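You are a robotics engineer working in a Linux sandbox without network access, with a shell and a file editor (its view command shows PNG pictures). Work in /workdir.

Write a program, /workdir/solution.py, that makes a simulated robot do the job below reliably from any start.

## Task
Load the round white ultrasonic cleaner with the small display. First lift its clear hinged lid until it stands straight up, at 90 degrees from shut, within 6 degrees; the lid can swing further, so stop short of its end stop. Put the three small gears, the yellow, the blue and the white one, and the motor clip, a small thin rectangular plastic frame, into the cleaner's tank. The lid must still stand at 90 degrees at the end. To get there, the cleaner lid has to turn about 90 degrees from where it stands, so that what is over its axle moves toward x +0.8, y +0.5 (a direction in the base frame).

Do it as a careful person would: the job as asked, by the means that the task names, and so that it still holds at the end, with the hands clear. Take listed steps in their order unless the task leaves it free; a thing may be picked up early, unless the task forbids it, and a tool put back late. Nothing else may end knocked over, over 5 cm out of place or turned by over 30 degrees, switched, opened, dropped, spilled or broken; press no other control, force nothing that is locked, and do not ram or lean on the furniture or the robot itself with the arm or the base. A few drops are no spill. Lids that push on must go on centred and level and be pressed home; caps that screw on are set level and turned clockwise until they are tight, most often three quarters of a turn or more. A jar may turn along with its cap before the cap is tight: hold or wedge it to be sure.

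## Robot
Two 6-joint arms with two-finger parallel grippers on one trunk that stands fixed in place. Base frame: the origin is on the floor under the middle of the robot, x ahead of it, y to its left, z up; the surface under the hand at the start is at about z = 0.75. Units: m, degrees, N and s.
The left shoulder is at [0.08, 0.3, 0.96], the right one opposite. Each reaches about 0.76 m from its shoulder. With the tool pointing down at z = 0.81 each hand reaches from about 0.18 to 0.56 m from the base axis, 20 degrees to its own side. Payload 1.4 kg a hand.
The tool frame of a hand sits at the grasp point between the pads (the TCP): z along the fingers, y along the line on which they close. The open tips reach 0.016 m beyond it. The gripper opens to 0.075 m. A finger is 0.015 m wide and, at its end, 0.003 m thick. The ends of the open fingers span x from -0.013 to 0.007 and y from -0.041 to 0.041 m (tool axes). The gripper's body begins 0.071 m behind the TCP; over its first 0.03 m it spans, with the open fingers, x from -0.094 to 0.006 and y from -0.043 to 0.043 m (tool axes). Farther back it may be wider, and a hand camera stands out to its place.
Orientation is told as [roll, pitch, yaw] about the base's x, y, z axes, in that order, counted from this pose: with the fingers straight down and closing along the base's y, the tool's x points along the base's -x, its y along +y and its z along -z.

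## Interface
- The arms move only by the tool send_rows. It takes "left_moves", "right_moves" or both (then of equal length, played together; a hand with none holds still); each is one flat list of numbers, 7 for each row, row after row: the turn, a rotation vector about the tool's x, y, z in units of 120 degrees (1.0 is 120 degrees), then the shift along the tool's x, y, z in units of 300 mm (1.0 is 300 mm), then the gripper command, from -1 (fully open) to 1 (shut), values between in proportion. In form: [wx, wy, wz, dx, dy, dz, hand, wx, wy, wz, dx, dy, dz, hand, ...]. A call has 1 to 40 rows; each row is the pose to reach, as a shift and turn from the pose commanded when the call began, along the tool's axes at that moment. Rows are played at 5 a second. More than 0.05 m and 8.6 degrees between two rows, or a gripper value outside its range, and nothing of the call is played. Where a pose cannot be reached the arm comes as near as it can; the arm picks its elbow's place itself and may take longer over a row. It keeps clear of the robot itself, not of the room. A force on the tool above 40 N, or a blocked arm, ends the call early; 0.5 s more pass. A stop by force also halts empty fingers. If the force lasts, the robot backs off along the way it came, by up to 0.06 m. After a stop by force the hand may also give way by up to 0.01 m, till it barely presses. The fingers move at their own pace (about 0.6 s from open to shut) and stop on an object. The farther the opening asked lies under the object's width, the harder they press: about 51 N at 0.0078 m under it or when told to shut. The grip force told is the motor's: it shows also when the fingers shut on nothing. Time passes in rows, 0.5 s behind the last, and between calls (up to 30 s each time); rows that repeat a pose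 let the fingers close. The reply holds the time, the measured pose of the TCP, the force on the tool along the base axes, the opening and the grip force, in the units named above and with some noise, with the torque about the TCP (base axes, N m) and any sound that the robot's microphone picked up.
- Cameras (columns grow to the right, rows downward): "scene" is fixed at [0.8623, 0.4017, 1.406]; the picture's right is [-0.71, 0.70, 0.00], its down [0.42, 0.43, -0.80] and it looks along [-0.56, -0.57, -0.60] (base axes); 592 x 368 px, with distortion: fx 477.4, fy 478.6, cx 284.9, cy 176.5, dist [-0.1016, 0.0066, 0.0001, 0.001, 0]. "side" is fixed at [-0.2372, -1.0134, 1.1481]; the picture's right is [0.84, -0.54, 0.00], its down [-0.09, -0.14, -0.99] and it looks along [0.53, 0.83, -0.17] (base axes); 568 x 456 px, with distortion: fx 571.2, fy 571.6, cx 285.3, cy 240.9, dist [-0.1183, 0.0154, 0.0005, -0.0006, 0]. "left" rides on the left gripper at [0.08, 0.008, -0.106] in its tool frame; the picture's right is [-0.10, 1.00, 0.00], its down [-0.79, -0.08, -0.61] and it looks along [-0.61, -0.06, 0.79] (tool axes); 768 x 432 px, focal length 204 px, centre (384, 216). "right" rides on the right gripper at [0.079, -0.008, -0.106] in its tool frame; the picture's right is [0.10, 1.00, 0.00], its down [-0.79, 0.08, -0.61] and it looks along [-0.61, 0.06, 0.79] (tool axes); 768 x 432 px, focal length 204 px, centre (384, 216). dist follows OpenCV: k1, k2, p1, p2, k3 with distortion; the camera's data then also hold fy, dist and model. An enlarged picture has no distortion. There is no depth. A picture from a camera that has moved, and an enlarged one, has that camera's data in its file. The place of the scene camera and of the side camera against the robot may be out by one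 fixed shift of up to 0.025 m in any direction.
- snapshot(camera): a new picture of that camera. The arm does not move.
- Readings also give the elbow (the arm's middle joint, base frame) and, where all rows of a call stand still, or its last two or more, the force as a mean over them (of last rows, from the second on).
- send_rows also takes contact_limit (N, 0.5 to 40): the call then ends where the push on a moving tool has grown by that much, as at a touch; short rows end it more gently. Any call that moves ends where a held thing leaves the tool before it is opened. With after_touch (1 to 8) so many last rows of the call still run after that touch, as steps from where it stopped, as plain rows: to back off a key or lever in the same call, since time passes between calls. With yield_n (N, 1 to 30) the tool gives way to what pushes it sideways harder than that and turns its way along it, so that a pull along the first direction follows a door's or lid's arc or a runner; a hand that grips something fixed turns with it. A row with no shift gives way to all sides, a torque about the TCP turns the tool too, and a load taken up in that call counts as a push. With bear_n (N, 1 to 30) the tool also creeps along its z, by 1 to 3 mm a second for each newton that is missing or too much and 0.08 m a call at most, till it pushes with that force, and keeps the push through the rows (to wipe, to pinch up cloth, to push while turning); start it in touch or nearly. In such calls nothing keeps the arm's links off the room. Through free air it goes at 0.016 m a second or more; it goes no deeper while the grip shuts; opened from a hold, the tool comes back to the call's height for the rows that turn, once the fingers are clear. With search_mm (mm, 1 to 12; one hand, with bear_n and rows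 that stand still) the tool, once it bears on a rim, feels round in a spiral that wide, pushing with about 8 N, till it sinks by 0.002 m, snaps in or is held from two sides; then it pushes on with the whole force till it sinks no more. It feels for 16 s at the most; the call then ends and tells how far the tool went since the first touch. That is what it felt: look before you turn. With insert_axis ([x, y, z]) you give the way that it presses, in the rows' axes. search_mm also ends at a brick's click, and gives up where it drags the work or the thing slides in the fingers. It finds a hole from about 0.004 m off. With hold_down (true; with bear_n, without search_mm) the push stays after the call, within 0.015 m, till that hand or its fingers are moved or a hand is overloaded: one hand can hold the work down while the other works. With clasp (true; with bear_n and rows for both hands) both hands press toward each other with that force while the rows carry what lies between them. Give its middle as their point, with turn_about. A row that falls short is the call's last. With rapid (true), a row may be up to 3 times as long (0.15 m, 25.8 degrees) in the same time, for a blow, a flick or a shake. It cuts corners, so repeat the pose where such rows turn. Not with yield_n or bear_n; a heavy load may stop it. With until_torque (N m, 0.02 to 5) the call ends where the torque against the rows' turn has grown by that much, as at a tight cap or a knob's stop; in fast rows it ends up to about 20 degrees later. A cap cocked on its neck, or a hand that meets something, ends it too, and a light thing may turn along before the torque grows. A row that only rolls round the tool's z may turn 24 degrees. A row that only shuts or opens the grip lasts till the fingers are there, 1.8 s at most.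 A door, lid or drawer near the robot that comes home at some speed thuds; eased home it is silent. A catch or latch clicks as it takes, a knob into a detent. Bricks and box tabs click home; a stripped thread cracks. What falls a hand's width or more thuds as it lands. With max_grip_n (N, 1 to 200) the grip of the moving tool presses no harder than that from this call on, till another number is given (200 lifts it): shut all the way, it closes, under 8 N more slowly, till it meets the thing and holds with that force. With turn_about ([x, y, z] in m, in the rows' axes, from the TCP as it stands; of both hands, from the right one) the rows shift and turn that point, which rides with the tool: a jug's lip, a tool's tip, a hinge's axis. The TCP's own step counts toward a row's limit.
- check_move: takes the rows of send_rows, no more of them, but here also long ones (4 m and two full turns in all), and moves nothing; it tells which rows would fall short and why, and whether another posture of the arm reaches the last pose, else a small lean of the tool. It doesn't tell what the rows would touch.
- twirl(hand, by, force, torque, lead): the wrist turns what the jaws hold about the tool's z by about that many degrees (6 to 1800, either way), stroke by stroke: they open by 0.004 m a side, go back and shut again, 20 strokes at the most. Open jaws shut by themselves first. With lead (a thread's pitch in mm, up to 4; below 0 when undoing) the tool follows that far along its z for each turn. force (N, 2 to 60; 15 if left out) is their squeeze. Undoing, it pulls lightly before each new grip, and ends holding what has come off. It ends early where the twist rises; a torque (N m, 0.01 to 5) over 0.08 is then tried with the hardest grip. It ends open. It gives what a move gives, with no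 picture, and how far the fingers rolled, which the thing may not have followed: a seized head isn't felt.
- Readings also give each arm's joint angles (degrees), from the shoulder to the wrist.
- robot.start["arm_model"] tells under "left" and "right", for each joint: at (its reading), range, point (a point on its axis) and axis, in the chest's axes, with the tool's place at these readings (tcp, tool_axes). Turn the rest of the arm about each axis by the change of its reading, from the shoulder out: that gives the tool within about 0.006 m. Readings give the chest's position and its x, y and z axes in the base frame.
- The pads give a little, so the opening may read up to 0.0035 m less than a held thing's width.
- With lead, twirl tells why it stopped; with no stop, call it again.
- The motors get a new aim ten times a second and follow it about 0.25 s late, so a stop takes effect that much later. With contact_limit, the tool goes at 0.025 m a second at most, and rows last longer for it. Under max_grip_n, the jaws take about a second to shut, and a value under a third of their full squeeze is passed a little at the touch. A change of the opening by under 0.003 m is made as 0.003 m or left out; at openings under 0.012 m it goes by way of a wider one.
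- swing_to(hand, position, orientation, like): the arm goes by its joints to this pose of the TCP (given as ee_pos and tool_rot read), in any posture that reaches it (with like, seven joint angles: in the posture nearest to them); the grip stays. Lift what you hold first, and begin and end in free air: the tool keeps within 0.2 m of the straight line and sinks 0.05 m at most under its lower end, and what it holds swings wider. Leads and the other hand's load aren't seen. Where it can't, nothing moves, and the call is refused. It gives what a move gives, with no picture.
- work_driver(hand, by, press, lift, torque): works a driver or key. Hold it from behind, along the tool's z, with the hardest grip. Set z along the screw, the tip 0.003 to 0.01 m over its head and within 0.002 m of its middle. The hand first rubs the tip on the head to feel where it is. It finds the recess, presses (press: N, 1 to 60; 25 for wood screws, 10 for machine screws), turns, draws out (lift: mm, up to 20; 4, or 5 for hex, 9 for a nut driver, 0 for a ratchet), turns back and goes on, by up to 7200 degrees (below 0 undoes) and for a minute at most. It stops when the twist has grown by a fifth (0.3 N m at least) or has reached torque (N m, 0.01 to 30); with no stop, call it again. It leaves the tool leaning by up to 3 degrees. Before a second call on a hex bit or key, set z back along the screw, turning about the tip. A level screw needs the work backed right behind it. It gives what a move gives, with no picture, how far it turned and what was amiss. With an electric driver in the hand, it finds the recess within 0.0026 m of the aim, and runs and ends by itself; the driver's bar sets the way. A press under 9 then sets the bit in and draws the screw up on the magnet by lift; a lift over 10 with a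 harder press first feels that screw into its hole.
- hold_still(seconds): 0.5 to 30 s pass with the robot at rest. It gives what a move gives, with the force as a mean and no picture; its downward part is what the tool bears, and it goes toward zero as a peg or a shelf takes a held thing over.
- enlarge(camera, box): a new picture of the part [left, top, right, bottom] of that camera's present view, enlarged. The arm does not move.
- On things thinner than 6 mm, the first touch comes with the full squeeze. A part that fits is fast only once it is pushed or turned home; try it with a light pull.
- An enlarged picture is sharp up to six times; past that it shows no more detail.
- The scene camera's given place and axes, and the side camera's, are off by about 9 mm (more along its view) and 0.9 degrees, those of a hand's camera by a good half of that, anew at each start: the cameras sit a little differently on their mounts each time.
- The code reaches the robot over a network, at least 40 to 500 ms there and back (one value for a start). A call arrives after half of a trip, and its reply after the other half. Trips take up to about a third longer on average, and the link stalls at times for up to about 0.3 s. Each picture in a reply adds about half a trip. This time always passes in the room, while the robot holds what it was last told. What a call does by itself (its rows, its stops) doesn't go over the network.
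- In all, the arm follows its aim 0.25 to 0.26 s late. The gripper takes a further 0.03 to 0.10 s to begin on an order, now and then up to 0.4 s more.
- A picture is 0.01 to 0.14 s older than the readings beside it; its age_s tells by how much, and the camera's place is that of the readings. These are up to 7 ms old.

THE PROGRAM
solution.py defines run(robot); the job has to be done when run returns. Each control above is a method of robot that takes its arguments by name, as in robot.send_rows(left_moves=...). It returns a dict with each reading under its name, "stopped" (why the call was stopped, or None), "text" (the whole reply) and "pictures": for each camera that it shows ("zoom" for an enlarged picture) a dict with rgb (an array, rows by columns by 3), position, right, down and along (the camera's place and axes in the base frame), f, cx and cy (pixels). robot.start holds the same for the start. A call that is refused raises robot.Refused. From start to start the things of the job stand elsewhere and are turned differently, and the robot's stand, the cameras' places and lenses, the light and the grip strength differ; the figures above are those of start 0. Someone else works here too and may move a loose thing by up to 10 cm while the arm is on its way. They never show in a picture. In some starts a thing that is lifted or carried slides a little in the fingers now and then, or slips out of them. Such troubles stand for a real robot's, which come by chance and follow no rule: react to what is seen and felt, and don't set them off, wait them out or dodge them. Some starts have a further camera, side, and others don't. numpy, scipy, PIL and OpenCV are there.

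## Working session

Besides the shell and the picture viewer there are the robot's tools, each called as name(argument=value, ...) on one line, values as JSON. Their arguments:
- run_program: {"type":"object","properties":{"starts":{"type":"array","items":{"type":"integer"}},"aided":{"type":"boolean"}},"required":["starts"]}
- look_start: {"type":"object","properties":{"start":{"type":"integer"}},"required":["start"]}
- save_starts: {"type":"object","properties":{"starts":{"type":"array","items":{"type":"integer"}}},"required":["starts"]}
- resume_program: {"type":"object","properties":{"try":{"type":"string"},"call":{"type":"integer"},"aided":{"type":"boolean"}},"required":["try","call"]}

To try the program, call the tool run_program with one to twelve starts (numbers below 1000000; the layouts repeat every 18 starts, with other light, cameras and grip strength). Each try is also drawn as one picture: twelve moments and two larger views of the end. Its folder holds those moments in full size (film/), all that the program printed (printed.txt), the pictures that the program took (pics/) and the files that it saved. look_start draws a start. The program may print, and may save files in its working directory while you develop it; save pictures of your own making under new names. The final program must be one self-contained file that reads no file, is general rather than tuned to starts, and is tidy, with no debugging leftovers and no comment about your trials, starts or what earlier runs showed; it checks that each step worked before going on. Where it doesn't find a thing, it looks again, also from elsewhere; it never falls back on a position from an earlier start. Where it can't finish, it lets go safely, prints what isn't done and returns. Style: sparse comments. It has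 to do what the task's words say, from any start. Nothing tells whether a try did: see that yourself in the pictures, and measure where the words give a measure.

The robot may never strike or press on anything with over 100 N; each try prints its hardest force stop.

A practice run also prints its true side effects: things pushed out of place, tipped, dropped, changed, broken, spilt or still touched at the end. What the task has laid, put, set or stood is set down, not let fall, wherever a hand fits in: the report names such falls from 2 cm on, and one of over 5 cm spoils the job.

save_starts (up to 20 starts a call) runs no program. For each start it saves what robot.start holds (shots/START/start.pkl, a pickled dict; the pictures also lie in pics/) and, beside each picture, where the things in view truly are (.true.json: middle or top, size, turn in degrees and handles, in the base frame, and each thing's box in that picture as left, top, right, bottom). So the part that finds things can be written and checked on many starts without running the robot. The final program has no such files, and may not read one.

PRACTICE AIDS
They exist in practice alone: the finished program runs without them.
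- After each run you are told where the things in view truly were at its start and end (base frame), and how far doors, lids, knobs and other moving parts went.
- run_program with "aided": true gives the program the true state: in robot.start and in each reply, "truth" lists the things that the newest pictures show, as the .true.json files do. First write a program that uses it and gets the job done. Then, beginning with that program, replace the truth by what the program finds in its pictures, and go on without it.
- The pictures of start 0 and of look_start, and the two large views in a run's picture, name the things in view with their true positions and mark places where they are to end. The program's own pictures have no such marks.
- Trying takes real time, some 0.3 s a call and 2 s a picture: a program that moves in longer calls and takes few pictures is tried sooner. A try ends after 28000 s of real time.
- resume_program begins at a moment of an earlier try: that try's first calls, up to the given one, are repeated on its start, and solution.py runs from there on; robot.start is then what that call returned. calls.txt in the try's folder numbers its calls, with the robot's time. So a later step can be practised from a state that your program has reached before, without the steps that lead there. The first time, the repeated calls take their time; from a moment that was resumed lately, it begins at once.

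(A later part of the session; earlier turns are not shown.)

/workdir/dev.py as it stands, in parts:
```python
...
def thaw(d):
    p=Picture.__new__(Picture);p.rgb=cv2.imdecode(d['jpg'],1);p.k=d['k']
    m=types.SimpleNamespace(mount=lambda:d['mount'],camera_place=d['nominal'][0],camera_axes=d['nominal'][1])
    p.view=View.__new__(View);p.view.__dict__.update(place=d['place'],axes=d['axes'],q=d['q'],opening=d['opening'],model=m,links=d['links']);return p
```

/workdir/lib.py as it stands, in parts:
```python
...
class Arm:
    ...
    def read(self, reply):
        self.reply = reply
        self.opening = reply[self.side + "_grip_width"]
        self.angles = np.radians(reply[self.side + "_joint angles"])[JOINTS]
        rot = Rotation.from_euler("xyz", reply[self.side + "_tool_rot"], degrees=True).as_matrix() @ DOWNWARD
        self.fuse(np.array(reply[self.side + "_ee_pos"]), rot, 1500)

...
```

```bash
cd /workdir; cat src/d_arm.py dev.py ex3.py; cat build.sh; cat mock.py
```

```text
OPEN = 0.075
JOINT_LAG = np.radians([0.18, 0.62, 0.45, 0.22, 0.35, 0.2])
WIDE, SURVEY = (0, 0, 768, 432), (128, 0, 640, 288)


def camera_pose(data):
    return np.array(data["position"], float), squared_up(np.c_[data["right"], data["down"], data["along"]])


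class Arm:
    """One arm: its moves, made in joint space with the joints' friction allowed for, and its camera."""

    def __init__(self, robot, side):
        self.robot, self.side, start = robot, side, robot.start
        self.chain = Chain(start["arm_model"][side], np.array(start["chest position"]), np.array(start["chest axes"]))
        self.model = Model(self.chain)
        place, axes = camera_pose(start["pictures"][side])
        self.model.camera_place = self.chain.tool.T @ (place - self.chain.tcp)
        self.model.camera_axes = self.chain.tool.T @ axes
        self.q = self.chain.home.copy()
        self.read(start)
        self.aim, self.asked = self.q.copy(), OPEN

    def read(self, reply):
        self.reply = reply
        self.opening = reply[self.side + "_grip_width"]
        self.angles = np.radians(reply[self.side + "_joint angles"])[JOINTS]
        rot = Rotation.from_euler("xyz", reply[self.side + "_tool_rot"], degrees=True).as_matrix() @ DOWNWARD
        self.fuse(np.array(reply[self.side + "_ee_pos"]), rot, 1500)

    def fuse(self, p, rot, turn_weight):
        """Joint angles from their coarse readings and the finer reading of the pose."""
        q, weight = self.angles.copy(), np.r_[[1e4] * 3, [turn_weight] * 3, [1500] * 6]
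        for _ in range(2):
            at, axes_now, points, axes = self.chain.frames(q)
            miss = np.r_[p - at, turn_of(rot @ axes_now.T), self.angles - q]
            jac = np.vstack([self.chain.jacobian(at, points, axes), np.eye(6)])
            q += np.linalg.lstsq(jac * weight[:, None], miss * weight, rcond=None)[0]
        self.model.play = np.clip(self.model.play + (q[0] - self.q[0]) / 0.004, -1, 1)
        self.q = q

    def pose(self):
        return self.model.frames(self.q)[:2]

    def send(self, aims, opening=None, **options):
        """Play one row for each set of joint angles. Gives the reason for a stop, if any."""
        self.asked = self.asked if opening is None else opening
        grip = float(np.clip(1 - 2 * self.asked / OPEN, -1, 1))
        aims = np.clip(aims, self.chain.low - 0.03, self.chain.high + 0.03)
        for first in range(0, len(aims), 40):
            batch = aims[first:first + 40]
            p0, rot0, _, _ = self.chain.frames(self.aim)
            p, rot, _, _ = self.chain.frames(batch)
            rows = np.c_[np.degrees(turn_of(rot0.T @ rot)) / 120, (p - p0) @ rot0 / 0.3, np.full(len(p), grip)]
            self.read(self.robot.send_rows(**{self.side + "_moves": rows.ravel().tolist()}, **options))
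            self.aim = batch[-1]
            if self.reply["stopped"]:
                self.aim = self.q.copy()
                return self.reply["stopped"]
        return None

    def follow(self, path, speed=0.03, opening=None, **options):
        """Go through the joint angles of path, easing in and out, at most speed metres a row."""
        path = np.vstack([self.q, path])
        fine = np.vstack([path[:1]] + [np.linspace(a, b, 13)[1:] for a, b in zip(path, path[1:])])
        p, rot, _, _ = self.chain.frames(fine)
        turned = np.linalg.norm(turn_of(rot[1:] @ rot[:-1].swapaxes(1, 2)), axis=1)
        cost = np.max([np.linalg.norm(np.diff(p, axis=0), axis=1) / speed, turned / min(0.115, 9 * speed),
                       np.abs(np.diff(fine, axis=0)).max(1) / 0.13], 0)
        clock = np.r_[0, np.cumsum(cost + 1e-9)]
        count = int(np.ceil(clock[-1])) + 2
        pace = np.minimum(np.minimum(np.arange(1, count + 1), np.arange(count, 0, -1)) / 3, 1)
        while pace.sum() < clock[-1]:
            pace = np.insert(pace, len(pace) // 2, 1)
        ticks = np.cumsum(pace) / pace.sum() * clock[-1]
        wanted = np.stack([np.interp(ticks, clock, column) for column in fine.T], 1)
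        lead, aims = np.clip((self.aim - self.q) / JOINT_LAG, -1, 1), []
        for before, now in zip(np.vstack([self.q, wanted]), wanted):
            lead = np.clip(lead + (now - before) / 0.002, -1, 1)
            aims.append(now + lead * JOINT_LAG)
        return self.send(np.array(aims + aims[-1:]), opening, **options)

    def settle(self, p, rot, within=0.0007, tries=5):
        """Creep to a pose, leading each joint by its friction. Gives the distance that is left."""
        for _ in range(tries):
            if np.linalg.norm(self.pose()[0] - p) < within:
                break
            error = self.model.solve(p, rot, self.q)[0] - self.q
            at, _, points, axes = self.model.frames(self.q)
            matters = np.abs(error) * np.linalg.norm(np.cross(axes, at - points), axis=1) > 0.3 * within
            way = np.sign(error)
            lead = way * np.clip(way * (self.aim - self.q), 0.8 * JOINT_LAG, 3 * JOINT_LAG)
            aim = np.where(matters, self.q + 0.9 * error + lead, self.aim)
            if self.send(np.linspace(self.aim, aim, 4)[[1, 2, 3, 3]]):
                break
        return np.linalg.norm(self.pose()[0] - p)

    def straight(self, p, rot, start=None):
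        """Joint angles along the straight way to a pose."""
        start = self.q if start is None else start
        p0, rot0, _, _ = self.model.frames(start)
        swing = turn_of(rot @ rot0.T)
        n = int(max(np.linalg.norm(p - p0) / 0.01, np.linalg.norm(swing) / 0.08)) + 1
        share = np.arange(1, n + 1)[:, None] / n
        return self.model.solve(p0 + share * (p - p0), turn(share * swing) @ rot0, start)[0]

    def set_jaws(self, opening, rows=3, **options):
        return self.send(np.tile(self.aim, (rows, 1)), opening, **options)

    def look(self, window=WIDE, view=None):
        """A picture of a window of the camera's field; one taken from an earlier view's place shares that view."""
        if window == WIDE:
            data = self.robot.snapshot(camera=self.side)["pictures"][self.side]
        else:
            data = self.robot.enlarge(camera=self.side, box=[float(v) for v in window])["pictures"]["zoom"]
        if view is None:
            place, axes = camera_pose(data)
            rot = axes @ self.model.camera_axes.T
            self.fuse(place - rot @ self.model.camera_place, rot, 3000)
            view = View(self.model, self.q, self.opening)
        return Picture(data, view)

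    def look_at(self, point, radius, view=None):
        """An enlarged picture of a ball around a point."""
        place, axes, _ = self.model.camera(self.q)
        local = (point - place) @ axes
        centre = np.array([384, 216]) + 204 * local[:2] / max(local[2], 0.02)
        half = np.clip(204 * radius * np.linalg.norm(local) / max(local[2], 0.02) ** 2, 36, 200) * np.array([16 / 9, 1])
        centre = np.clip(centre, half, [768, 432] - half)
        return self.look((*(centre - half), *(centre + half)), view)


import pickle, types, time
def freeze(p):
    v=p.view
    return dict(jpg=cv2.imencode('.png',p.rgb)[1],k=p.k,place=v.place,axes=v.axes,q=v.q,opening=v.opening,mount=v.model.mount(),links=v.links,nominal=(v.model.camera_place,v.model.camera_axes))
def thaw(d):
    p=Picture.__new__(Picture);p.rgb=cv2.imdecode(d['jpg'],1);p.k=d['k']
    m=types.SimpleNamespace(mount=lambda:d['mount'],camera_place=d['nominal'][0],camera_axes=d['nominal'][1])
    p.view=View.__new__(View);p.view.__dict__.update(place=d['place'],axes=d['axes'],q=d['q'],opening=d['opening'],model=m,links=d['links']);return p
SP=[(.33,-.30,.93,0,0),(.30,-.17,.95,20,0),(.35,-.03,.94,10,5),(.40,-.08,.92,80,0),(.50,.03,.95,35,28),(.64,-.06,.93,20,42),(.63,-.24,.93,0,36),(.48,-.16,.93,10,12),(.40,-.24,.90,-50,0)]
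def run(robot):
    a=Arm(robot,'right');cal=Calibration([a.model]);S=[];truth={}
    def note(r):
        for t in r.get('truth',[]):
            if t['name'] in('spur gear','motor clip','cleaner lid','ultrasonic cleaner'): truth[t['name'],t.get('size',[0])[0]]=t
    note(robot.start)
    p=a.look(SURVEY);cal.add(p);S.append(p)
    for x,y,z,yaw,tilt in SP:
        q,ok=a.model.solve([x,y,z],attitude(yaw,tilt),a.q)
        st=a.follow([q],0.04);note(a.reply)
        p=a.look(SURVEY);cal.add(p);S.append(p)
        if not ok or st: print('NOK',x,y,st)
    lid=truth['cleaner lid',0];c=np.array(lid['centre']);C=[];H=[]
    b=np.array([.06,-.3,0])
    for back,z,dy,tilt in((.08,.92,0,8),(.0,.94,15,22)):
        u=unit((c-b)*[1,1,0]);p=c-back*u;p[2]=z
        for extra in(0,10,20,30):
            q,ok=a.model.solve(p,attitude(heading(u)+dy,tilt+extra),a.q)
            if ok:break
        a.follow([q]);w=a.look();cal.add(w);C.append((w,a.look_at(c-[0,0,.03],.1,w.view)))
    for key,t in truth.items():
        if key[0] not in('spur gear','motor clip'):continue
        p=np.array(t['centre']);u=unit((p-b)*[1,1,0])
        for tilt in range(0,60,5):
            q,ok=a.model.solve(p+[0,0,.125],attitude(heading(u),tilt),a.q)
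            if ok and a.model.solve(p+[0,0,.01],attitude(heading(u),tilt),a.q)[1]:break
        if tilt>35: q=a.model.solve(p+[0,0,.16]-.03*u,attitude(heading(u),tilt),a.q)[0]
        a.follow([q]);e1=a.model.frames(q)[0]-a.pose()[0];left=a.settle(*a.model.frames(q)[:2])
        w=a.look(SURVEY);cal.add(w);H.append((t,w,a.look_at(p,.035,w.view)))
        print(key,tilt,np.round(e1*1000,1),round(left*1000,1),w.view.links)
    e=a.model.errors;np.set_printoptions(precision=1,suppress=True);print([p.view.links for p in S],np.degrees(e[:10]),e[MOUNT][:3]*1000)
    pickle.dump(dict(S=[freeze(p) for p in S],C=[[freeze(p) for p in g] for g in C],H=[(t,freeze(w),freeze(z)) for t,w,z in H],truth=truth,errors=e),open('log.pkl','wb'))
#!/bin/bash
cd /workdir; cat src/[a-z]_*.py > lib.py
"""Kinematic stand-in for the robot, to catch plain errors before a real run."""
import pickle,runpy,numpy as np,sys,json,glob,cv2
from lib import *
class Mock:
    class Refused(Exception):pass
    def __init__(s,n):
        s.start=pickle.load(open(f'shots/{n}/start.pkl','rb'))
        s.start['truth']=[t for f in glob.glob(f'shots/{n}/pics/*.true.json') for t in json.load(open(f))['things']]
        s.ch={h:Chain(s.start['arm_model'][h],np.array(s.start['chest position']),np.eye(3)) for h in('left','right')}
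        s.q={h:s.ch[h].home.copy() for h in s.ch};s.w={h:.075 for h in s.ch};s.t=0
        s.m={}
        for h,c in s.ch.items():
            p,A=camera_pose(s.start['pictures'][h]);s.m[h]=(c.tool.T@(p-c.tcp),c.tool.T@A)
    def state(s):
        r=dict(stopped=None,text='',clock=s.t,truth=s.start['truth'])
        for h,c in s.ch.items():
            p,R,_,_=c.frames(s.q[h]);a=np.zeros(7);a[JOINTS]=np.degrees(s.q[h])
            r.update({h+'_ee_pos':p.round(4),h+'_tool_rot':Rotation.from_matrix(R@DOWNWARD).as_euler('xyz',degrees=True).round(1),h+'_joint angles':a.round(1),h+'_grip_width':s.w[h],h+'_ft_force':[0,0,0],h+'_grip_force':0})
        return r
    def send_rows(s,**k):
        for h,c in s.ch.items():
            if h+'_moves' not in k:continue
            rows=np.reshape(k[h+'_moves'],(-1,7));assert 1<=len(rows)<=40
            p0,R0,_,_=c.frames(s.q[h]);pl,Rl=p0,R0
            for r in rows:
                p=p0+R0@r[3:6]*.3;R=R0@turn(np.radians(r[:3]*120))
                assert np.linalg.norm(p-pl)<.05 and np.degrees(np.linalg.norm(turn_of(R@Rl.T)))<8.6,'row too long'
                pl,Rl=p,R;lo,hi=c.low,c.high;c.low,c.high=lo-.04,hi+.04;s.q[h],ok=c.solve(p,R,s.q[h]);c.low,c.high=lo,hi;s.t+=.2
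                if not ok:print('mock: unreachable')
            s.w[h]=(1-r[6])/2*.075
        return s.state()
    def enlarge(s,camera,box):
        p,R,_,_=s.ch[camera].frames(s.q[camera]);c=p+R@s.m[camera][0];A=R@s.m[camera][1];z=432/(box[3]-box[1])
        d=dict(position=c,right=A[:,0],down=A[:,1],along=A[:,2],f=203.6*z,cx=(384-box[0])*z,cy=(216-box[1])*z,rgb=np.zeros((432,768,3),np.uint8))
        return dict(pictures={'zoom':d,camera:d})
    def snapshot(s,camera): return s.enlarge(camera,(0,0,768,432))
if __name__=='__main__':
    for n in sys.argv[1:]: runpy.run_path('solution.py')['run'](Mock(int(n)))
```

run_program(starts=[0,1,2,5,7,12,14,16], aided=true)

```text
start 0: the program ran to its end; ended at 100 s after 56 calls; force stops 0; side effects: none; picture: runs/006_start0/film.png
truly, at the start (base frame, m): cleaner lid middle [0.499, 0.027, 0.845], turned to -0.0 degrees (shut 0.0, open 105.0); spur gear middle [0.462, -0.197, 0.753], turned -39.0 degrees; ultrasonic cleaner middle [0.486, 0.019, 0.796], turned -57.0 degrees; spur gear middle [0.513, -0.211, 0.753], turned 167.0 degrees; spur gear middle [0.603, -0.221, 0.753], turned 25.0 degrees; motor clip middle [0.301, -0.156, 0.753], turned -137.0 degrees; sponge middle [0.407, -0.315, 0.762]; running chassis front left wheel middle [0.515, -0.327, 0.79], turned to 0.0 degrees (shut 0.0, open 360.0); running chassis middle [0.562, -0.357, 0.791], turned 25.0 degrees; running chassis front right wheel middle [0.569, -0.302, 0.79], turned to 0.0 degrees (shut 0.0, open 360.0); running chassis drive gear middle [0.573, -0.377, 0.791], turned to 0.0 degrees (shut 0.0, open 360.0); pit stand middle [0.562, -0.357, 0.765], turned 25.0 degrees; running chassis rear left wheel middle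 [0.555, -0.412, 0.79], turned to 0.0 degrees (shut 0.0, open 360.0); running chassis rear right wheel middle [0.609, -0.387, 0.79], turned to 0.0 degrees (shut 0.0, open 360.0); cleaner start button middle [0.444, -0.037, 0.784], slid to -0.0 (shut 0.0, open 0.002); ultrasonic cleaner cord middle [0.566, 0.089, 0.777]
truly, at the end (base frame, m): cleaner lid middle [0.499, 0.027, 0.845], turned to -0.0 degrees (shut 0.0, open 105.0); spur gear middle [0.462, -0.197, 0.753], turned -39.0 degrees; ultrasonic cleaner middle [0.486, 0.019, 0.796], turned -57.0 degrees; spur gear middle [0.513, -0.211, 0.753], turned 167.0 degrees; spur gear middle [0.603, -0.221, 0.753], turned 25.0 degrees; motor clip middle [0.301, -0.156, 0.753], turned -137.0 degrees; cleaner start button middle [0.444, -0.037, 0.784], slid to -0.0 (shut 0.0, open 0.002); sponge middle [0.407, -0.315, 0.762]; ultrasonic cleaner cord middle [0.566, 0.089, 0.777]; running chassis front left wheel middle [0.515, -0.327, 0.79], turned to 0.0 degrees (shut 0.0, open 360.0); ultrasonic cleaner plug middle [0.619, 0.124, 0.793], turned -45.0 degrees; car power switch middle [0.538, -0.35, 0.8], slid to 0.0 (shut 0.0, open 0.008); running chassis front right wheel middle [0.569, -0.302, 0.79], turned to 0.0 degrees (shut 0.0, open 360.0); running chassis middle [0.562, -0.357, 0.791], turned 25.0 degrees; pit stand middle [0.562, -0.357, 0.765], turned 25.0 degrees; running chassis drive gear middle [0.573, -0.377, 0.791], turned to 0.0 degrees (shut 0.0, open 360.0)
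truly, parts that move: cleaner lid turns from 0 (shut) to 105 (open) degrees: -0 at the start, -0 to -0 on the way, -0 at the end; running chassis front left wheel turns from 0 (shut) to 360 (open) degrees: 0 at the start, 0 to 0 on the way, 0 at the end; running chassis front right wheel turns from 0 (shut) to 360 (open) degrees: 0 at the start, 0 to 0 on the way, 0 at the end; running chassis drive gear turns from 0 (shut) to 360 (open) degrees: 0 at the start, 0 to 0 on the way, 0 at the end; running chassis rear left wheel turns from 0 (shut) to 360 (open) degrees: 0 at the start, 0 to 0 on the way, 0 at the end; running chassis rear right wheel turns from 0 (shut) to 360 (open) degrees: 0 at the start, 0 to 0 on the way, 0 at the end; cleaner start button slides from 0 (shut) to 2 (open) mm: -0 at the start, -0 to -0 on the way, -0 at the end; car power switch slides from 0 (shut) to 8 (open) mm: 0 at the start, 0 to 0 on the way, 0 at the end
('spur gear', 0.018) 0 [1.8 0.5 1.9] 3.2 7
('spur gear', 0.015) 5 [ 0.7 -1.4 -0.5] 2.3 7
('spur gear', 0.016) 20 [-0.8 -2.2  3.5] 0.2 7
('motor clip', 0.032) 0 [-0.9  0.5  1.2] 0.4 7
[9, 6, 8, 11, 15, 7, 5, 10, 13, 11] [-0.   0.7 -0.8 -0.3  1.9  0.1 -1.1 -0.7 -3.2 -0.2] [ 4.6  5.5 -4.7]

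start 1: the program ran to its end; ended at 90 s after 57 calls; force stops 0; side effects: none; picture: runs/006_start1/film.png
truly, at the start (base frame, m): cleaner lid middle [0.448, 0.08, 0.842], turned to -0.0 degrees (shut 0.0, open 105.0); spur gear middle [0.602, -0.134, 0.753], turned -150.0 degrees; ultrasonic cleaner middle [0.439, 0.066, 0.794], turned -35.0 degrees; spur gear middle [0.409, -0.153, 0.753], turned -167.0 degrees; spur gear middle [0.532, -0.216, 0.753], turned -43.0 degrees; motor clip middle [0.447, -0.242, 0.753], turned 117.0 degrees; sponge middle [0.371, -0.279, 0.762]; running chassis front left wheel middle [0.48, -0.292, 0.79], turned to 0.0 degrees (shut 0.0, open 360.0); car power switch middle [0.502, -0.314, 0.8], slid to 0.0 (shut 0.0, open 0.008); running chassis middle [0.527, -0.321, 0.791], turned 25.0 degrees; running chassis front right wheel middle [0.534, -0.267, 0.79], turned to 0.0 degrees (shut 0.0, open 360.0); running chassis pinion gear middle [0.53, -0.355, 0.79], turned to 0.0 degrees (shut 0.0, open 360.0); running chassis rear left wheel middle [0.52, -0.377, 0.79], turned to 0.0 degrees (shut 0.0, open 360.0); running chassis drive gear middle [0.537, -0.342, 0.791], turned to 0.0 degrees (shut 0.0, open 360.0); pit stand middle [0.527, -0.322, 0.765], turned 25.0 degrees; running chassis rear right wheel middle [0.574, -0.352, 0.79], turned to 0.0 degrees (shut 0.0, open 360.0)
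truly, at the end (base frame, m): cleaner lid middle [0.448, 0.08, 0.842], turned to -0.0 degrees (shut 0.0, open 105.0); spur gear middle [0.602, -0.134, 0.753], turned -150.0 degrees; ultrasonic cleaner middle [0.439, 0.066, 0.794], turned -35.0 degrees; spur gear middle [0.409, -0.153, 0.753], turned -167.0 degrees; spur gear middle [0.532, -0.216, 0.753], turned -43.0 degrees; motor clip middle [0.447, -0.242, 0.753], turned 117.0 degrees; running chassis front left wheel middle [0.48, -0.292, 0.79], turned to 0.0 degrees (shut 0.0, open 360.0); car power switch middle [0.502, -0.314, 0.8], slid to 0.0 (shut 0.0, open 0.008); running chassis front right wheel middle [0.534, -0.267, 0.79], turned to 0.0 degrees (shut 0.0, open 360.0); sponge middle [0.371, -0.279, 0.762]; running chassis middle [0.527, -0.321, 0.791], turned 25.0 degrees; running chassis drive gear middle [0.537, -0.342, 0.791], turned to 0.0 degrees (shut 0.0, open 360.0); pit stand middle [0.527, -0.322, 0.765], turned 25.0 degrees; running chassis pinion gear middle [0.53, -0.355, 0.79], turned to 0.0 degrees (shut 0.0, open 360.0); running chassis rear left wheel middle [0.52, -0.377, 0.79], turned to 0.0 degrees (shut 0.0, open 360.0); running chassis rear right wheel middle [0.574, -0.352, 0.79], turned to 0.0 degrees (shut 0.0, open 360.0)
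truly, parts that move: cleaner lid turns from 0 (shut) to 105 (open) degrees: -0 at the start, -0 to -0 on the way, -0 at the end; running chassis front left wheel turns from 0 (shut) to 360 (open) degrees: 0 at the start, 0 to 0 on the way, 0 at the end; car power switch slides from 0 (shut) to 8 (open) mm: 0 at the start, 0 to 0 on the way, 0 at the end; running chassis front right wheel turns from 0 (shut) to 360 (open) degrees: 0 at the start, 0 to 0 on the way, 0 at the end; running chassis pinion gear turns from 0 (shut) to 360 (open) degrees: 0 at the start, 0 to 0 on the way, 0 at the end; running chassis rear left wheel turns from 0 (shut) to 360 (open) degrees: 0 at the start, 0 to 0 on the way, 0 at the end; running chassis drive gear turns from 0 (shut) to 360 (open) degrees: 0 at the start, 0 to 0 on the way, 0 at the end; running chassis rear right wheel turns from 0 (shut) to 360 (open) degrees: 0 at the start, 0 to 0 on the way, 0 at the end
('spur gear', 0.018) 25 [ 2.   0.2 -0.5] 4.3 5
('spur gear', 0.015) 0 [3.2 2.3 2. ] 1.2 7
('spur gear', 0.016) 5 [-2.9 -1.8 -7.6] 5.2 6
('motor clip', 0.032) 0 [ 0.9 -1.4  2.7] 0.4 7
[9, 7, 8, 12, 13, 8, 0, 0, 13, 8] [-0.  -0.1 -1.7 -1.4 -2.3  1.2 -1.2 -0.5 -3.6 -0.2] [3.2 0.6 0. ]

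start 2: the program ran to its end; ended at 72 s after 48 calls; force stops 0; side effects: none; picture: runs/006_start2/film.png
truly, at the start (base frame, m): cleaner lid middle [0.482, 0.053, 0.842], turned to -0.0 degrees (shut 0.0, open 105.0); spur gear middle [0.549, -0.083, 0.753], turned 107.0 degrees; ultrasonic cleaner middle [0.465, 0.054, 0.794], turned -93.0 degrees; spur gear middle [0.551, -0.254, 0.753], turned -43.0 degrees; spur gear middle [0.45, -0.127, 0.753], turned -55.0 degrees; motor clip middle [0.292, -0.169, 0.753], turned 18.0 degrees; running chassis front left wheel middle [0.48, -0.292, 0.79], turned to 0.0 degrees (shut 0.0, open 360.0); sponge middle [0.371, -0.279, 0.762]; running chassis middle [0.527, -0.321, 0.791], turned 25.0 degrees; running chassis front right wheel middle [0.534, -0.267, 0.79], turned to 0.0 degrees (shut 0.0, open 360.0); running chassis rear left wheel middle [0.52, -0.377, 0.79], turned to 0.0 degrees (shut 0.0, open 360.0); running chassis drive gear middle [0.537, -0.342, 0.791], turned to 0.0 degrees (shut 0.0, open 360.0); pit stand middle [0.527, -0.322, 0.765], turned 25.0 degrees; running chassis rear right wheel middle [0.574, -0.352, 0.79], turned to 0.0 degrees (shut 0.0, open 360.0); ultrasonic cleaner plug middle [0.583, 0.159, 0.793], turned -45.0 degrees; ultrasonic cleaner cord middle [0.557, 0.097, 0.775]
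truly, at the end (base frame, m): cleaner lid middle [0.482, 0.053, 0.842], turned to -0.0 degrees (shut 0.0, open 105.0); spur gear middle [0.549, -0.083, 0.753], turned 107.0 degrees; ultrasonic cleaner middle [0.465, 0.054, 0.794], turned -93.0 degrees; spur gear middle [0.551, -0.254, 0.753], turned -43.0 degrees; spur gear middle [0.45, -0.127, 0.753], turned -55.0 degrees; motor clip middle [0.292, -0.169, 0.753], turned 18.0 degrees; sponge middle [0.371, -0.279, 0.762]; running chassis front left wheel middle [0.48, -0.292, 0.79], turned to 0.0 degrees (shut 0.0, open 360.0); cleaner start button middle [0.397, 0.034, 0.786], slid to -0.0 (shut 0.0, open 0.002); ultrasonic cleaner plug middle [0.583, 0.159, 0.793], turned -45.0 degrees; car power switch middle [0.502, -0.314, 0.8], slid to 0.0 (shut 0.0, open 0.008); running chassis front right wheel middle [0.534, -0.267, 0.79], turned to 0.0 degrees (shut 0.0, open 360.0); ultrasonic cleaner cord middle [0.557, 0.097, 0.775]; running chassis middle [0.527, -0.321, 0.791], turned 25.0 degrees; pit stand middle [0.527, -0.322, 0.765], turned 25.0 degrees; running chassis drive gear middle [0.537, -0.342, 0.791], turned to 0.0 degrees (shut 0.0, open 360.0)
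truly, parts that move: cleaner lid turns from 0 (shut) to 105 (open) degrees: -0 at the start, -0 to -0 on the way, -0 at the end; running chassis front left wheel turns from 0 (shut) to 360 (open) degrees: 0 at the start, 0 to 0 on the way, 0 at the end; running chassis front right wheel turns from 0 (shut) to 360 (open) degrees: 0 at the start, 0 to 0 on the way, 0 at the end; running chassis rear left wheel turns from 0 (shut) to 360 (open) degrees: 0 at the start, 0 to 0 on the way, 0 at the end; running chassis drive gear turns from 0 (shut) to 360 (open) degrees: 0 at the start, 0 to 0 on the way, 0 at the end; running chassis rear right wheel turns from 0 (shut) to 360 (open) degrees: 0 at the start, 0 to 0 on the way, 0 at the end; car power switch slides from 0 (shut) to 8 (open) mm: 0 at the start, 0 to 0 on the way, 0 at the end; running chassis pinion gear turns from 0 (shut) to 360 (open) degrees: 0 at the start, 0 to 0 on the way, 0 at the end
('spur gear', 0.018) 20 [-0.3 -0.2 -0.5] 0.6 0
('spur gear', 0.015) 10 [-1.   0.4  3.6] 4.0 7
('spur gear', 0.016) 0 [2.7 0.3 3.3] 1.1 7
('motor clip', 0.032) 0 [ 0.4 -0.1  1.1] 0.1 7
[10, 8, 10, 9, 10, 0, 0, 2, 11, 10] [-0.  -0.1 -0.1 -0.5 -0.  -1.7 -1.1 -1.1 -3.7 -0.1] [ 5.8  0.  -9.4]

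start 5: the program ran to its end; ended at 86 s after 57 calls; force stops 0; side effects: none; picture: runs/006_start5/film.png
truly, at the start (base frame, m): cleaner lid middle [0.493, 0.081, 0.842], turned to -0.0 degrees (shut 0.0, open 105.0); spur gear middle [0.543, -0.13, 0.753], turned -110.0 degrees; ultrasonic cleaner middle [0.501, 0.066, 0.794], turned 25.0 degrees; spur gear middle [0.482, -0.253, 0.753], turned -67.0 degrees; spur gear middle [0.546, -0.197, 0.753], turned 158.0 degrees; motor clip middle [0.349, -0.147, 0.753], turned -179.0 degrees; running chassis front left wheel middle [0.48, -0.292, 0.79], turned to 0.0 degrees (shut 0.0, open 360.0); sponge middle [0.371, -0.279, 0.762]; car power switch middle [0.502, -0.314, 0.8], slid to 0.0 (shut 0.0, open 0.008); running chassis middle [0.527, -0.321, 0.791], turned 25.0 degrees; running chassis front right wheel middle [0.534, -0.267, 0.79], turned to 0.0 degrees (shut 0.0, open 360.0); running chassis pinion gear middle [0.53, -0.355, 0.79], turned to 0.0 degrees (shut 0.0, open 360.0); running chassis rear left wheel middle [0.52, -0.377, 0.79], turned to 0.0 degrees (shut 0.0, open 360.0); running chassis drive gear middle [0.537, -0.342, 0.791], turned to 0.0 degrees (shut 0.0, open 360.0); pit stand middle [0.527, -0.322, 0.765], turned 25.0 degrees; running chassis rear right wheel middle [0.574, -0.352, 0.79], turned to 0.0 degrees (shut 0.0, open 360.0)
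truly, at the end (base frame, m): cleaner lid middle [0.493, 0.081, 0.842], turned to -0.0 degrees (shut 0.0, open 105.0); spur gear middle [0.543, -0.13, 0.753], turned -110.0 degrees; ultrasonic cleaner middle [0.501, 0.066, 0.794], turned 25.0 degrees; spur gear middle [0.482, -0.253, 0.753], turned -67.0 degrees; spur gear middle [0.546, -0.197, 0.753], turned 158.0 degrees; motor clip middle [0.349, -0.147, 0.753], turned -179.0 degrees; sponge middle [0.371, -0.279, 0.762]; running chassis front left wheel middle [0.48, -0.292, 0.79], turned to 0.0 degrees (shut 0.0, open 360.0); ultrasonic cleaner cord middle [0.511, 0.146, 0.782]; running chassis front right wheel middle [0.534, -0.267, 0.79], turned to 0.0 degrees (shut 0.0, open 360.0); car power switch middle [0.502, -0.314, 0.8], slid to 0.0 (shut 0.0, open 0.008); ultrasonic cleaner plug middle [0.583, 0.159, 0.793], turned -45.0 degrees; running chassis middle [0.527, -0.321, 0.791], turned 25.0 degrees; cleaner start button middle [0.551, 0.016, 0.786], slid to -0.0 (shut 0.0, open 0.002); pit stand middle [0.527, -0.322, 0.765], turned 25.0 degrees; running chassis drive gear middle [0.537, -0.342, 0.791], turned to 0.0 degrees (shut 0.0, open 360.0)
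truly, parts that move: cleaner lid turns from 0 (shut) to 105 (open) degrees: -0 at the start, -0 to -0 on the way, -0 at the end; running chassis front left wheel turns from 0 (shut) to 360 (open) degrees: 0 at the start, 0 to 0 on the way, 0 at the end; car power switch slides from 0 (shut) to 8 (open) mm: 0 at the start, 0 to 0 on the way, 0 at the end; running chassis front right wheel turns from 0 (shut) to 360 (open) degrees: 0 at the start, 0 to 0 on the way, 0 at the end; running chassis pinion gear turns from 0 (shut) to 360 (open) degrees: 0 at the start, 0 to 0 on the way, 0 at the end; running chassis rear left wheel turns from 0 (shut) to 360 (open) degrees: 0 at the start, 0 to 0 on the way, 0 at the end; running chassis drive gear turns from 0 (shut) to 360 (open) degrees: 0 at the start, 0 to 0 on the way, 0 at the end; running chassis rear right wheel turns from 0 (shut) to 360 (open) degrees: 0 at the start, 0 to 0 on the way, 0 at the end
('spur gear', 0.018) 15 [3.8 0.9 3.6] 3.0 7
('spur gear', 0.015) 0 [0.3 0.4 1.8] 0.5 7
('spur gear', 0.016) 10 [ 1.5 -0.7 -0.5] 1.6 7
('motor clip', 0.032) 0 [1.5 0.3 0.5] 2.2 7
[9, 7, 8, 11, 12, 8, 5, 11, 13, 9] [ 0.  -0.4 -0.3  1.3  1.7  1.3 -1.4 -0.5 -3.9 -0.1] [-7.3 -0.4  4.9]

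start 7: the program ran to its end; ended at 79 s after 51 calls; force stops 0; side effects: none; picture: runs/006_start7/film.png
truly, at the start (base frame, m): cleaner lid middle [0.488, 0.081, 0.842], turned to -0.0 degrees (shut 0.0, open 105.0); spur gear middle [0.511, -0.167, 0.753], turned -25.0 degrees; ultrasonic cleaner middle [0.475, 0.069, 0.794], turned -49.0 degrees; spur gear middle [0.577, -0.098, 0.753], turned 75.0 degrees; spur gear middle [0.68, -0.189, 0.753], turned -82.0 degrees; motor clip middle [0.3, -0.2, 0.753], turned 129.0 degrees; sponge middle [0.407, -0.244, 0.762]; running chassis front left wheel middle [0.515, -0.256, 0.79], turned to 0.0 degrees (shut 0.0, open 360.0); car power switch middle [0.538, -0.279, 0.8], slid to 0.0 (shut 0.0, open 0.008); running chassis middle [0.562, -0.286, 0.791], turned 25.0 degrees; running chassis rear left wheel middle [0.555, -0.342, 0.79], turned to 0.0 degrees (shut 0.0, open 360.0); running chassis drive gear middle [0.573, -0.306, 0.791], turned to 0.0 degrees (shut 0.0, open 360.0); pit stand middle [0.562, -0.286, 0.765], turned 25.0 degrees; running chassis front right wheel middle [0.569, -0.231, 0.79], turned to 0.0 degrees (shut 0.0, open 360.0); running chassis rear right wheel middle [0.609, -0.316, 0.79], turned to 0.0 degrees (shut 0.0, open 360.0); ultrasonic cleaner plug middle [0.619, 0.194, 0.793], turned -45.0 degrees
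truly, at the end (base frame, m): cleaner lid middle [0.488, 0.081, 0.842], turned to -0.0 degrees (shut 0.0, open 105.0); spur gear middle [0.511, -0.167, 0.753], turned -25.0 degrees; ultrasonic cleaner middle [0.475, 0.069, 0.794], turned -49.0 degrees; spur gear middle [0.577, -0.098, 0.753], turned 75.0 degrees; spur gear middle [0.68, -0.189, 0.753], turned -82.0 degrees; motor clip middle [0.3, -0.2, 0.753], turned 129.0 degrees; sponge middle [0.407, -0.244, 0.762]; running chassis front left wheel middle [0.515, -0.256, 0.79], turned to 0.0 degrees (shut 0.0, open 360.0); car power switch middle [0.538, -0.279, 0.8], slid to 0.0 (shut 0.0, open 0.008); cleaner start button middle [0.441, 0.007, 0.786], slid to -0.0 (shut 0.0, open 0.002); ultrasonic cleaner plug middle [0.619, 0.194, 0.793], turned -45.0 degrees; running chassis front right wheel middle [0.569, -0.231, 0.79], turned to 0.0 degrees (shut 0.0, open 360.0); running chassis middle [0.562, -0.286, 0.791], turned 25.0 degrees; pit stand middle [0.562, -0.286, 0.765], turned 25.0 degrees; running chassis drive gear middle [0.573, -0.306, 0.791], turned to 0.0 degrees (shut 0.0, open 360.0); running chassis rear left wheel middle [0.555, -0.342, 0.79], turned to 0.0 degrees (shut 0.0, open 360.0)
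truly, parts that move: cleaner lid turns from 0 (shut) to 105 (open) degrees: -0 at the start, -0 to -0 on the way, -0 at the end; running chassis front left wheel turns from 0 (shut) to 360 (open) degrees: 0 at the start, 0 to 0 on the way, 0 at the end; car power switch slides from 0 (shut) to 8 (open) mm: 0 at the start, 0 to 0 on the way, 0 at the end; running chassis rear left wheel turns from 0 (shut) to 360 (open) degrees: 0 at the start, 0 to 0 on the way, 0 at the end; running chassis drive gear turns from 0 (shut) to 360 (open) degrees: 0 at the start, 0 to 0 on the way, 0 at the end; running chassis front right wheel turns from 0 (shut) to 360 (open) degrees: 0 at the start, 0 to 0 on the way, 0 at the end; running chassis rear right wheel turns from 0 (shut) to 360 (open) degrees: 0 at the start, 0 to 0 on the way, 0 at the end; running chassis pinion gear turns from 0 (shut) to 360 (open) degrees: 0 at the start, 0 to 0 on the way, 0 at the end
('spur gear', 0.018) 5 [ 1.8  1.  -1.2] 1.9 7
('spur gear', 0.015) 25 [ 2.6 -0.5  0.3] 5.4 7
('spur gear', 0.016) 40 [1.7 1.1 6.3] 0.3 7
('motor clip', 0.032) 0 [ 0.9  0.8 -0.1] 0.6 7
[7, 6, 8, 10, 14, 11, 7, 8, 13, 10] [ 0.   0.2  0.4  2.1  1.5 -3.1 -1.8  2.9 -6.1 -0.1] [ 1.8 -2.5 -7.5]

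start 12: the program ran to its end; ended at 82 s after 52 calls; force stops 0; side effects: none; picture: runs/006_start12/film.png
truly, at the start (base frame, m): cleaner lid middle [0.49, 0.003, 0.842], turned to -0.0 degrees (shut 0.0, open 105.0); spur gear middle [0.629, -0.261, 0.753], turned 53.0 degrees; ultrasonic cleaner middle [0.483, -0.014, 0.794], turned -23.0 degrees; spur gear middle [0.532, -0.144, 0.753], turned 23.0 degrees; spur gear middle [0.746, -0.22, 0.753], turned 1.0 degrees; motor clip middle [0.437, -0.202, 0.753], turned 82.0 degrees; sponge middle [0.407, -0.315, 0.762]; running chassis front left wheel middle [0.515, -0.327, 0.79], turned to 0.0 degrees (shut 0.0, open 360.0); car power switch middle [0.538, -0.35, 0.8], slid to 0.0 (shut 0.0, open 0.008); running chassis middle [0.562, -0.357, 0.791], turned 25.0 degrees; running chassis front right wheel middle [0.569, -0.302, 0.79], turned to 0.0 degrees (shut 0.0, open 360.0); running chassis drive gear middle [0.573, -0.377, 0.791], turned to 0.0 degrees (shut 0.0, open 360.0); pit stand middle [0.562, -0.357, 0.765], turned 25.0 degrees; running chassis rear left wheel middle [0.555, -0.412, 0.79], turned to 0.0 degrees (shut 0.0, open 360.0); running chassis rear right wheel middle [0.609, -0.387, 0.79], turned to 0.0 degrees (shut 0.0, open 360.0); cleaner start button middle [0.48, -0.084, 0.786], slid to -0.0 (shut 0.0, open 0.002)
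truly, at the end (base frame, m): cleaner lid middle [0.49, 0.003, 0.842], turned to -0.0 degrees (shut 0.0, open 105.0); spur gear middle [0.629, -0.261, 0.753], turned 53.0 degrees; ultrasonic cleaner middle [0.483, -0.014, 0.794], turned -23.0 degrees; spur gear middle [0.532, -0.144, 0.753], turned 23.0 degrees; spur gear middle [0.746, -0.22, 0.753], turned 1.0 degrees; motor clip middle [0.437, -0.202, 0.753], turned 82.0 degrees; sponge middle [0.407, -0.315, 0.762]; cleaner start button middle [0.48, -0.084, 0.786], slid to -0.0 (shut 0.0, open 0.002); running chassis front left wheel middle [0.515, -0.327, 0.79], turned to 0.0 degrees (shut 0.0, open 360.0); running chassis front right wheel middle [0.569, -0.302, 0.79], turned to 0.0 degrees (shut 0.0, open 360.0); car power switch middle [0.538, -0.35, 0.8], slid to 0.0 (shut 0.0, open 0.008); running chassis middle [0.562, -0.357, 0.791], turned 25.0 degrees; pit stand middle [0.562, -0.357, 0.765], turned 25.0 degrees; running chassis drive gear middle [0.573, -0.377, 0.791], turned to 0.0 degrees (shut 0.0, open 360.0); running chassis pinion gear middle [0.565, -0.39, 0.79], turned to 0.0 degrees (shut 0.0, open 360.0); running chassis rear left wheel middle [0.555, -0.412, 0.79], turned to 0.0 degrees (shut 0.0, open 360.0)
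truly, parts that move: cleaner lid turns from 0 (shut) to 105 (open) degrees: -0 at the start, -0 to -0 on the way, -0 at the end; running chassis front left wheel turns from 0 (shut) to 360 (open) degrees: 0 at the start, 0 to 0 on the way, 0 at the end; car power switch slides from 0 (shut) to 8 (open) mm: 0 at the start, 0 to 0 on the way, 0 at the end; running chassis front right wheel turns from 0 (shut) to 360 (open) degrees: 0 at the start, 0 to 0 on the way, 0 at the end; running chassis drive gear turns from 0 (shut) to 360 (open) degrees: 0 at the start, 0 to 0 on the way, 0 at the end; running chassis rear left wheel turns from 0 (shut) to 360 (open) degrees: 0 at the start, 0 to 0 on the way, 0 at the end; running chassis rear right wheel turns from 0 (shut) to 360 (open) degrees: 0 at the start, 0 to 0 on the way, 0 at the end; cleaner start button slides from 0 (shut) to 2 (open) mm: -0 at the start, -0 to -0 on the way, -0 at the end
('spur gear', 0.018) 25 [-2.1  0.  -1.8] 7.0 7
('spur gear', 0.015) 10 [0.6 0.2 0.1] 0.6 7
('spur gear', 0.016) 55 [ 2.9 -0.2  6. ] 2.5 6
('motor clip', 0.032) 0 [ 0.6 -0.   2. ] 1.4 7
[9, 7, 8, 10, 14, 8, 6, 10, 13, 9] [-0.   0.1 -1.3 -1.7 -0.6  2.  -2.   2.3 -3.8 -0.2] [3.9 1.1 1.8]

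start 14: the program ran to its end; ended at 88 s after 57 calls; force stops 0; side effects: none; picture: runs/006_start14/film.png
truly, at the start (base frame, m): cleaner lid middle [0.512, -0.133, 0.842], turned to -0.0 degrees (shut 0.0, open 105.0); spur gear middle [0.462, -0.04, 0.753], turned 124.0 degrees; ultrasonic cleaner middle [0.53, -0.133, 0.794], turned 87.0 degrees; spur gear middle [0.594, 0.1, 0.753], turned -141.0 degrees; spur gear middle [0.523, 0.002, 0.753], turned -49.0 degrees; motor clip middle [0.662, -0.028, 0.753], turned 10.0 degrees; size one-point-seven hex bit middle [0.42, 0.345, 0.767], turned -157.0 degrees; size two hex bit middle [0.43, 0.349, 0.767], turned -157.0 degrees; size two-point-four hex bit middle [0.439, 0.353, 0.767], turned -157.0 degrees; size six star bit middle [0.408, 0.373, 0.767], turned -157.0 degrees; size two-point-eight hex bit middle [0.449, 0.357, 0.767], turned -157.0 degrees; size eight star bit middle [0.418, 0.377, 0.767], turned -157.0 degrees; size ten star bit middle [0.427, 0.381, 0.767], turned -157.0 degrees; size fifteen star bit middle [0.437, 0.385, 0.767], turned -157.0 degrees; size two flat bit middle [0.396, 0.401, 0.767], turned -157.0 degrees; size two-point-four flat bit middle [0.406, 0.405, 0.767], turned -157.0 degrees
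truly, at the end (base frame, m): cleaner lid middle [0.512, -0.133, 0.842], turned to -0.0 degrees (shut 0.0, open 105.0); spur gear middle [0.462, -0.04, 0.753], turned 124.0 degrees; ultrasonic cleaner middle [0.53, -0.133, 0.794], turned 87.0 degrees; spur gear middle [0.594, 0.1, 0.753], turned -141.0 degrees; spur gear middle [0.523, 0.002, 0.753], turned -49.0 degrees; motor clip middle [0.662, -0.028, 0.753], turned 10.0 degrees; size one-point-seven hex bit middle [0.42, 0.345, 0.767], turned -157.0 degrees; size two hex bit middle [0.43, 0.349, 0.767], turned -157.0 degrees; size two-point-four hex bit middle [0.439, 0.353, 0.767], turned -157.0 degrees; size six star bit middle [0.408, 0.373, 0.767], turned -157.0 degrees; size two-point-eight hex bit middle [0.449, 0.357, 0.767], turned -157.0 degrees; size eight star bit middle [0.418, 0.377, 0.767], turned -157.0 degrees; size ten star bit middle [0.427, 0.381, 0.767], turned -157.0 degrees; cleaner start button middle [0.597, -0.113, 0.786], slid to -0.0 (shut 0.0, open 0.002); size fifteen star bit middle [0.437, 0.385, 0.767], turned -157.0 degrees; size two flat bit middle [0.396, 0.401, 0.767], turned -157.0 degrees
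truly, parts that move: cleaner lid turns from 0 (shut) to 105 (open) degrees: -0 at the start, -0 to -0 on the way, -0 at the end; running chassis front right wheel turns from 0 (shut) to 360 (open) degrees: 0 at the start, 0 to 0 on the way, 0 at the end; cleaner start button slides from 0 (shut) to 2 (open) mm: -0 at the start, -0 to -0 on the way, -0 at the end
('spur gear', 0.018) 5 [2.6 0.3 3.6] 5.4 7
('spur gear', 0.015) 50 [1.2 1.7 5.8] 1.5 6
('spur gear', 0.016) 25 [-0.8 -1.7 -1.9] 3.6 6
('motor clip', 0.032) 50 [1.7 0.5 5.8] 2.8 6
[8, 6, 7, 12, 13, 8, 8, 0, 13, 8] [ 0.   0.5 -1.7  5.4 -1.2 -1.6 -1.5  3.4 -7.4 -0.1] [4.  5.3 5.6]

start 16: the program ran to its end; ended at 82 s after 52 calls; force stops 0; side effects: none; picture: runs/006_start16/film.png
truly, at the start (base frame, m): cleaner lid middle [0.476, 0.029, 0.842], turned to -0.0 degrees (shut 0.0, open 105.0); spur gear middle [0.544, -0.214, 0.753], turned -16.0 degrees; ultrasonic cleaner middle [0.468, 0.013, 0.794], turned -27.0 degrees; spur gear middle [0.529, -0.102, 0.753], turned -51.0 degrees; spur gear middle [0.711, -0.193, 0.753], turned -71.0 degrees; motor clip middle [0.349, -0.237, 0.753], turned 14.0 degrees; sponge middle [0.407, -0.315, 0.762]; running chassis front left wheel middle [0.515, -0.327, 0.79], turned to 0.0 degrees (shut 0.0, open 360.0); running chassis middle [0.562, -0.357, 0.791], turned 25.0 degrees; running chassis front right wheel middle [0.569, -0.302, 0.79], turned to 0.0 degrees (shut 0.0, open 360.0); running chassis drive gear middle [0.573, -0.377, 0.791], turned to 0.0 degrees (shut 0.0, open 360.0); pit stand middle [0.562, -0.357, 0.765], turned 25.0 degrees; running chassis rear left wheel middle [0.555, -0.412, 0.79], turned to 0.0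 degrees (shut 0.0, open 360.0); running chassis rear right wheel middle [0.609, -0.387, 0.79], turned to 0.0 degrees (shut 0.0, open 360.0); cleaner start button middle [0.459, -0.057, 0.786], slid to -0.0 (shut 0.0, open 0.002); ultrasonic cleaner cord middle [0.551, 0.103, 0.779]
truly, at the end (base frame, m): cleaner lid middle [0.476, 0.029, 0.842], turned to -0.0 degrees (shut 0.0, open 105.0); spur gear middle [0.544, -0.214, 0.753], turned -16.0 degrees; ultrasonic cleaner middle [0.468, 0.013, 0.794], turned -27.0 degrees; spur gear middle [0.529, -0.102, 0.753], turned -51.0 degrees; spur gear middle [0.711, -0.193, 0.753], turned -71.0 degrees; motor clip middle [0.349, -0.237, 0.753], turned 14.0 degrees; sponge middle [0.407, -0.315, 0.762]; running chassis front left wheel middle [0.515, -0.327, 0.79], turned to 0.0 degrees (shut 0.0, open 360.0); cleaner start button middle [0.459, -0.057, 0.786], slid to -0.0 (shut 0.0, open 0.002); running chassis front right wheel middle [0.569, -0.302, 0.79], turned to 0.0 degrees (shut 0.0, open 360.0); running chassis middle [0.562, -0.357, 0.791], turned 25.0 degrees; pit stand middle [0.562, -0.357, 0.765], turned 25.0 degrees; running chassis drive gear middle [0.573, -0.377, 0.791], turned to 0.0 degrees (shut 0.0, open 360.0); ultrasonic cleaner cord middle [0.551, 0.103, 0.779]; running chassis rear left wheel middle [0.555, -0.412, 0.79], turned to 0.0 degrees (shut 0.0, open 360.0); ultrasonic cleaner plug middle [0.619, 0.124, 0.793], turned -45.0 degrees
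truly, parts that move: cleaner lid turns from 0 (shut) to 105 (open) degrees: -0 at the start, -0 to -0 on the way, -0 at the end; running chassis front left wheel turns from 0 (shut) to 360 (open) degrees: 0 at the start, 0 to 0 on the way, 0 at the end; running chassis front right wheel turns from 0 (shut) to 360 (open) degrees: 0 at the start, 0 to 0 on the way, 0 at the end; running chassis drive gear turns from 0 (shut) to 360 (open) degrees: 0 at the start, 0 to 0 on the way, 0 at the end; running chassis rear left wheel turns from 0 (shut) to 360 (open) degrees: 0 at the start, 0 to 0 on the way, 0 at the end; running chassis rear right wheel turns from 0 (shut) to 360 (open) degrees: 0 at the start, 0 to 0 on the way, 0 at the end; cleaner start button slides from 0 (shut) to 2 (open) mm: -0 at the start, -0 to -0 on the way, -0 at the end; car power switch slides from 0 (shut) to 8 (open) mm: 0 at the start, 0 to 0 on the way, 0 at the end
('spur gear', 0.018) 10 [ 1.1 -0.3  1.1] 4.2 7
('spur gear', 0.015) 15 [1.8 0.2 3.3] 2.6 6
('spur gear', 0.016) 50 [0.4 1.4 4.5] 1.4 1
('motor clip', 0.032) 0 [-0.3 -0.3  0.1] 0.4 7
[8, 8, 8, 9, 12, 6, 1, 5, 12, 8] [ 0.  -0.1  1.   5.5  0.7  0.7 -3.1 13.8 -8.  -0.1] [-1.1 -1.7  3.1]
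```

```bash
cd /workdir; ls runs/006_start2/ runs/006_start2/pics | head -70; cat mont.py; cat > ld.py <<'E'
import pickle,glob
from lib import *
exec(open('dev.py').read())
def load(path):
    d=pickle.load(open(path+'/log.pkl','rb'))
    d['S']=[thaw(p) for p in d['S']];d['C']=[[thaw(p) for p in g] for g in d['C']];d['H']=[(t,thaw(w),thaw(z)) for t,w,z in d['H']]
    return d
def sheet(name,ims,cols,scale=1):
    ims=[cv2.resize(i,None,fx=scale,fy=scale,interpolation=cv2.INTER_AREA if scale<1 else cv2.INTER_LINEAR) for i in ims]
    ims=[np.dstack([i]*3) if i.ndim==2 else i for i in ims]
    h=max(i.shape[0] for i in ims);w=max(i.shape[1] for i in ims);rows=-(-len(ims)//cols)
    out=np.zeros((h*rows,w*cols,3),np.uint8)
    for n,i in enumerate(ims): out[n//cols*h:,n%cols*w:][:i.shape[0],:i.shape[1]]=i
    cv2.imwrite('v/'+name+'.png',out[...,::-1])
E
python -c "
from ld import *
d=load('runs/006_start2');sheet('a',[p.rgb for p in d['S']]+[g[1].rgb for g in d['C']],3,.7)"
```

```text
runs/006_start2/:
calls.txt
film
film.png
log.pkl
pics
printed.txt
solution.py

runs/006_start2/pics:
000_left.json
000_left.png
000_right.json
000_right.png
000_scene.json
000_scene.png
000_side.json
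000_side.png
001_zoom.json
001_zoom.png
003_zoom.json
003_zoom.png
006_zoom.json
006_zoom.png
008_zoom.json
008_zoom.png
011_zoom.json
011_zoom.png
013_zoom.json
013_zoom.png
016_zoom.json
016_zoom.png
018_zoom.json
018_zoom.png
021_zoom.json
021_zoom.png
023_zoom.json
023_zoom.png
026_right.json
026_right.png
027_zoom.json
027_zoom.png
029_right.json
029_right.png
030_zoom.json
030_zoom.png
033_zoom.json
033_zoom.png
034_zoom.json
034_zoom.png
042_zoom.json
042_zoom.png
043_zoom.json
043_zoom.png
052_zoom.json
052_zoom.png
053_zoom.json
053_zoom.png
057_zoom.json
057_zoom.png
058_zoom.json
058_zoom.png
import sys
from PIL import Image, ImageDraw
def mont(files,out,cols=2,scale=1.0,label=True):
    ims=[Image.open(f).convert('RGB') for f in files]
    if scale!=1: ims=[i.resize((int(i.width*scale),int(i.height*scale)),Image.LANCZOS) for i in ims]
    w=max(i.width for i in ims);h=max(i.height for i in ims)
    rows=(len(ims)+cols-1)//cols
    W=Image.new('RGB',(w*cols,h*rows))
    for k,i in enumerate(ims):
        if label: ImageDraw.Draw(i).text((3,3),'/'.join(files[k].split('/')[-3:]),fill=(255,255,0))
        W.paste(i,(w*(k%cols),h*(k//cols)))
    W.save(out)
if __name__=='__main__':
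    mont(sys.argv[4:],sys.argv[1],int(sys.argv[2]),float(sys.argv[3]))
```

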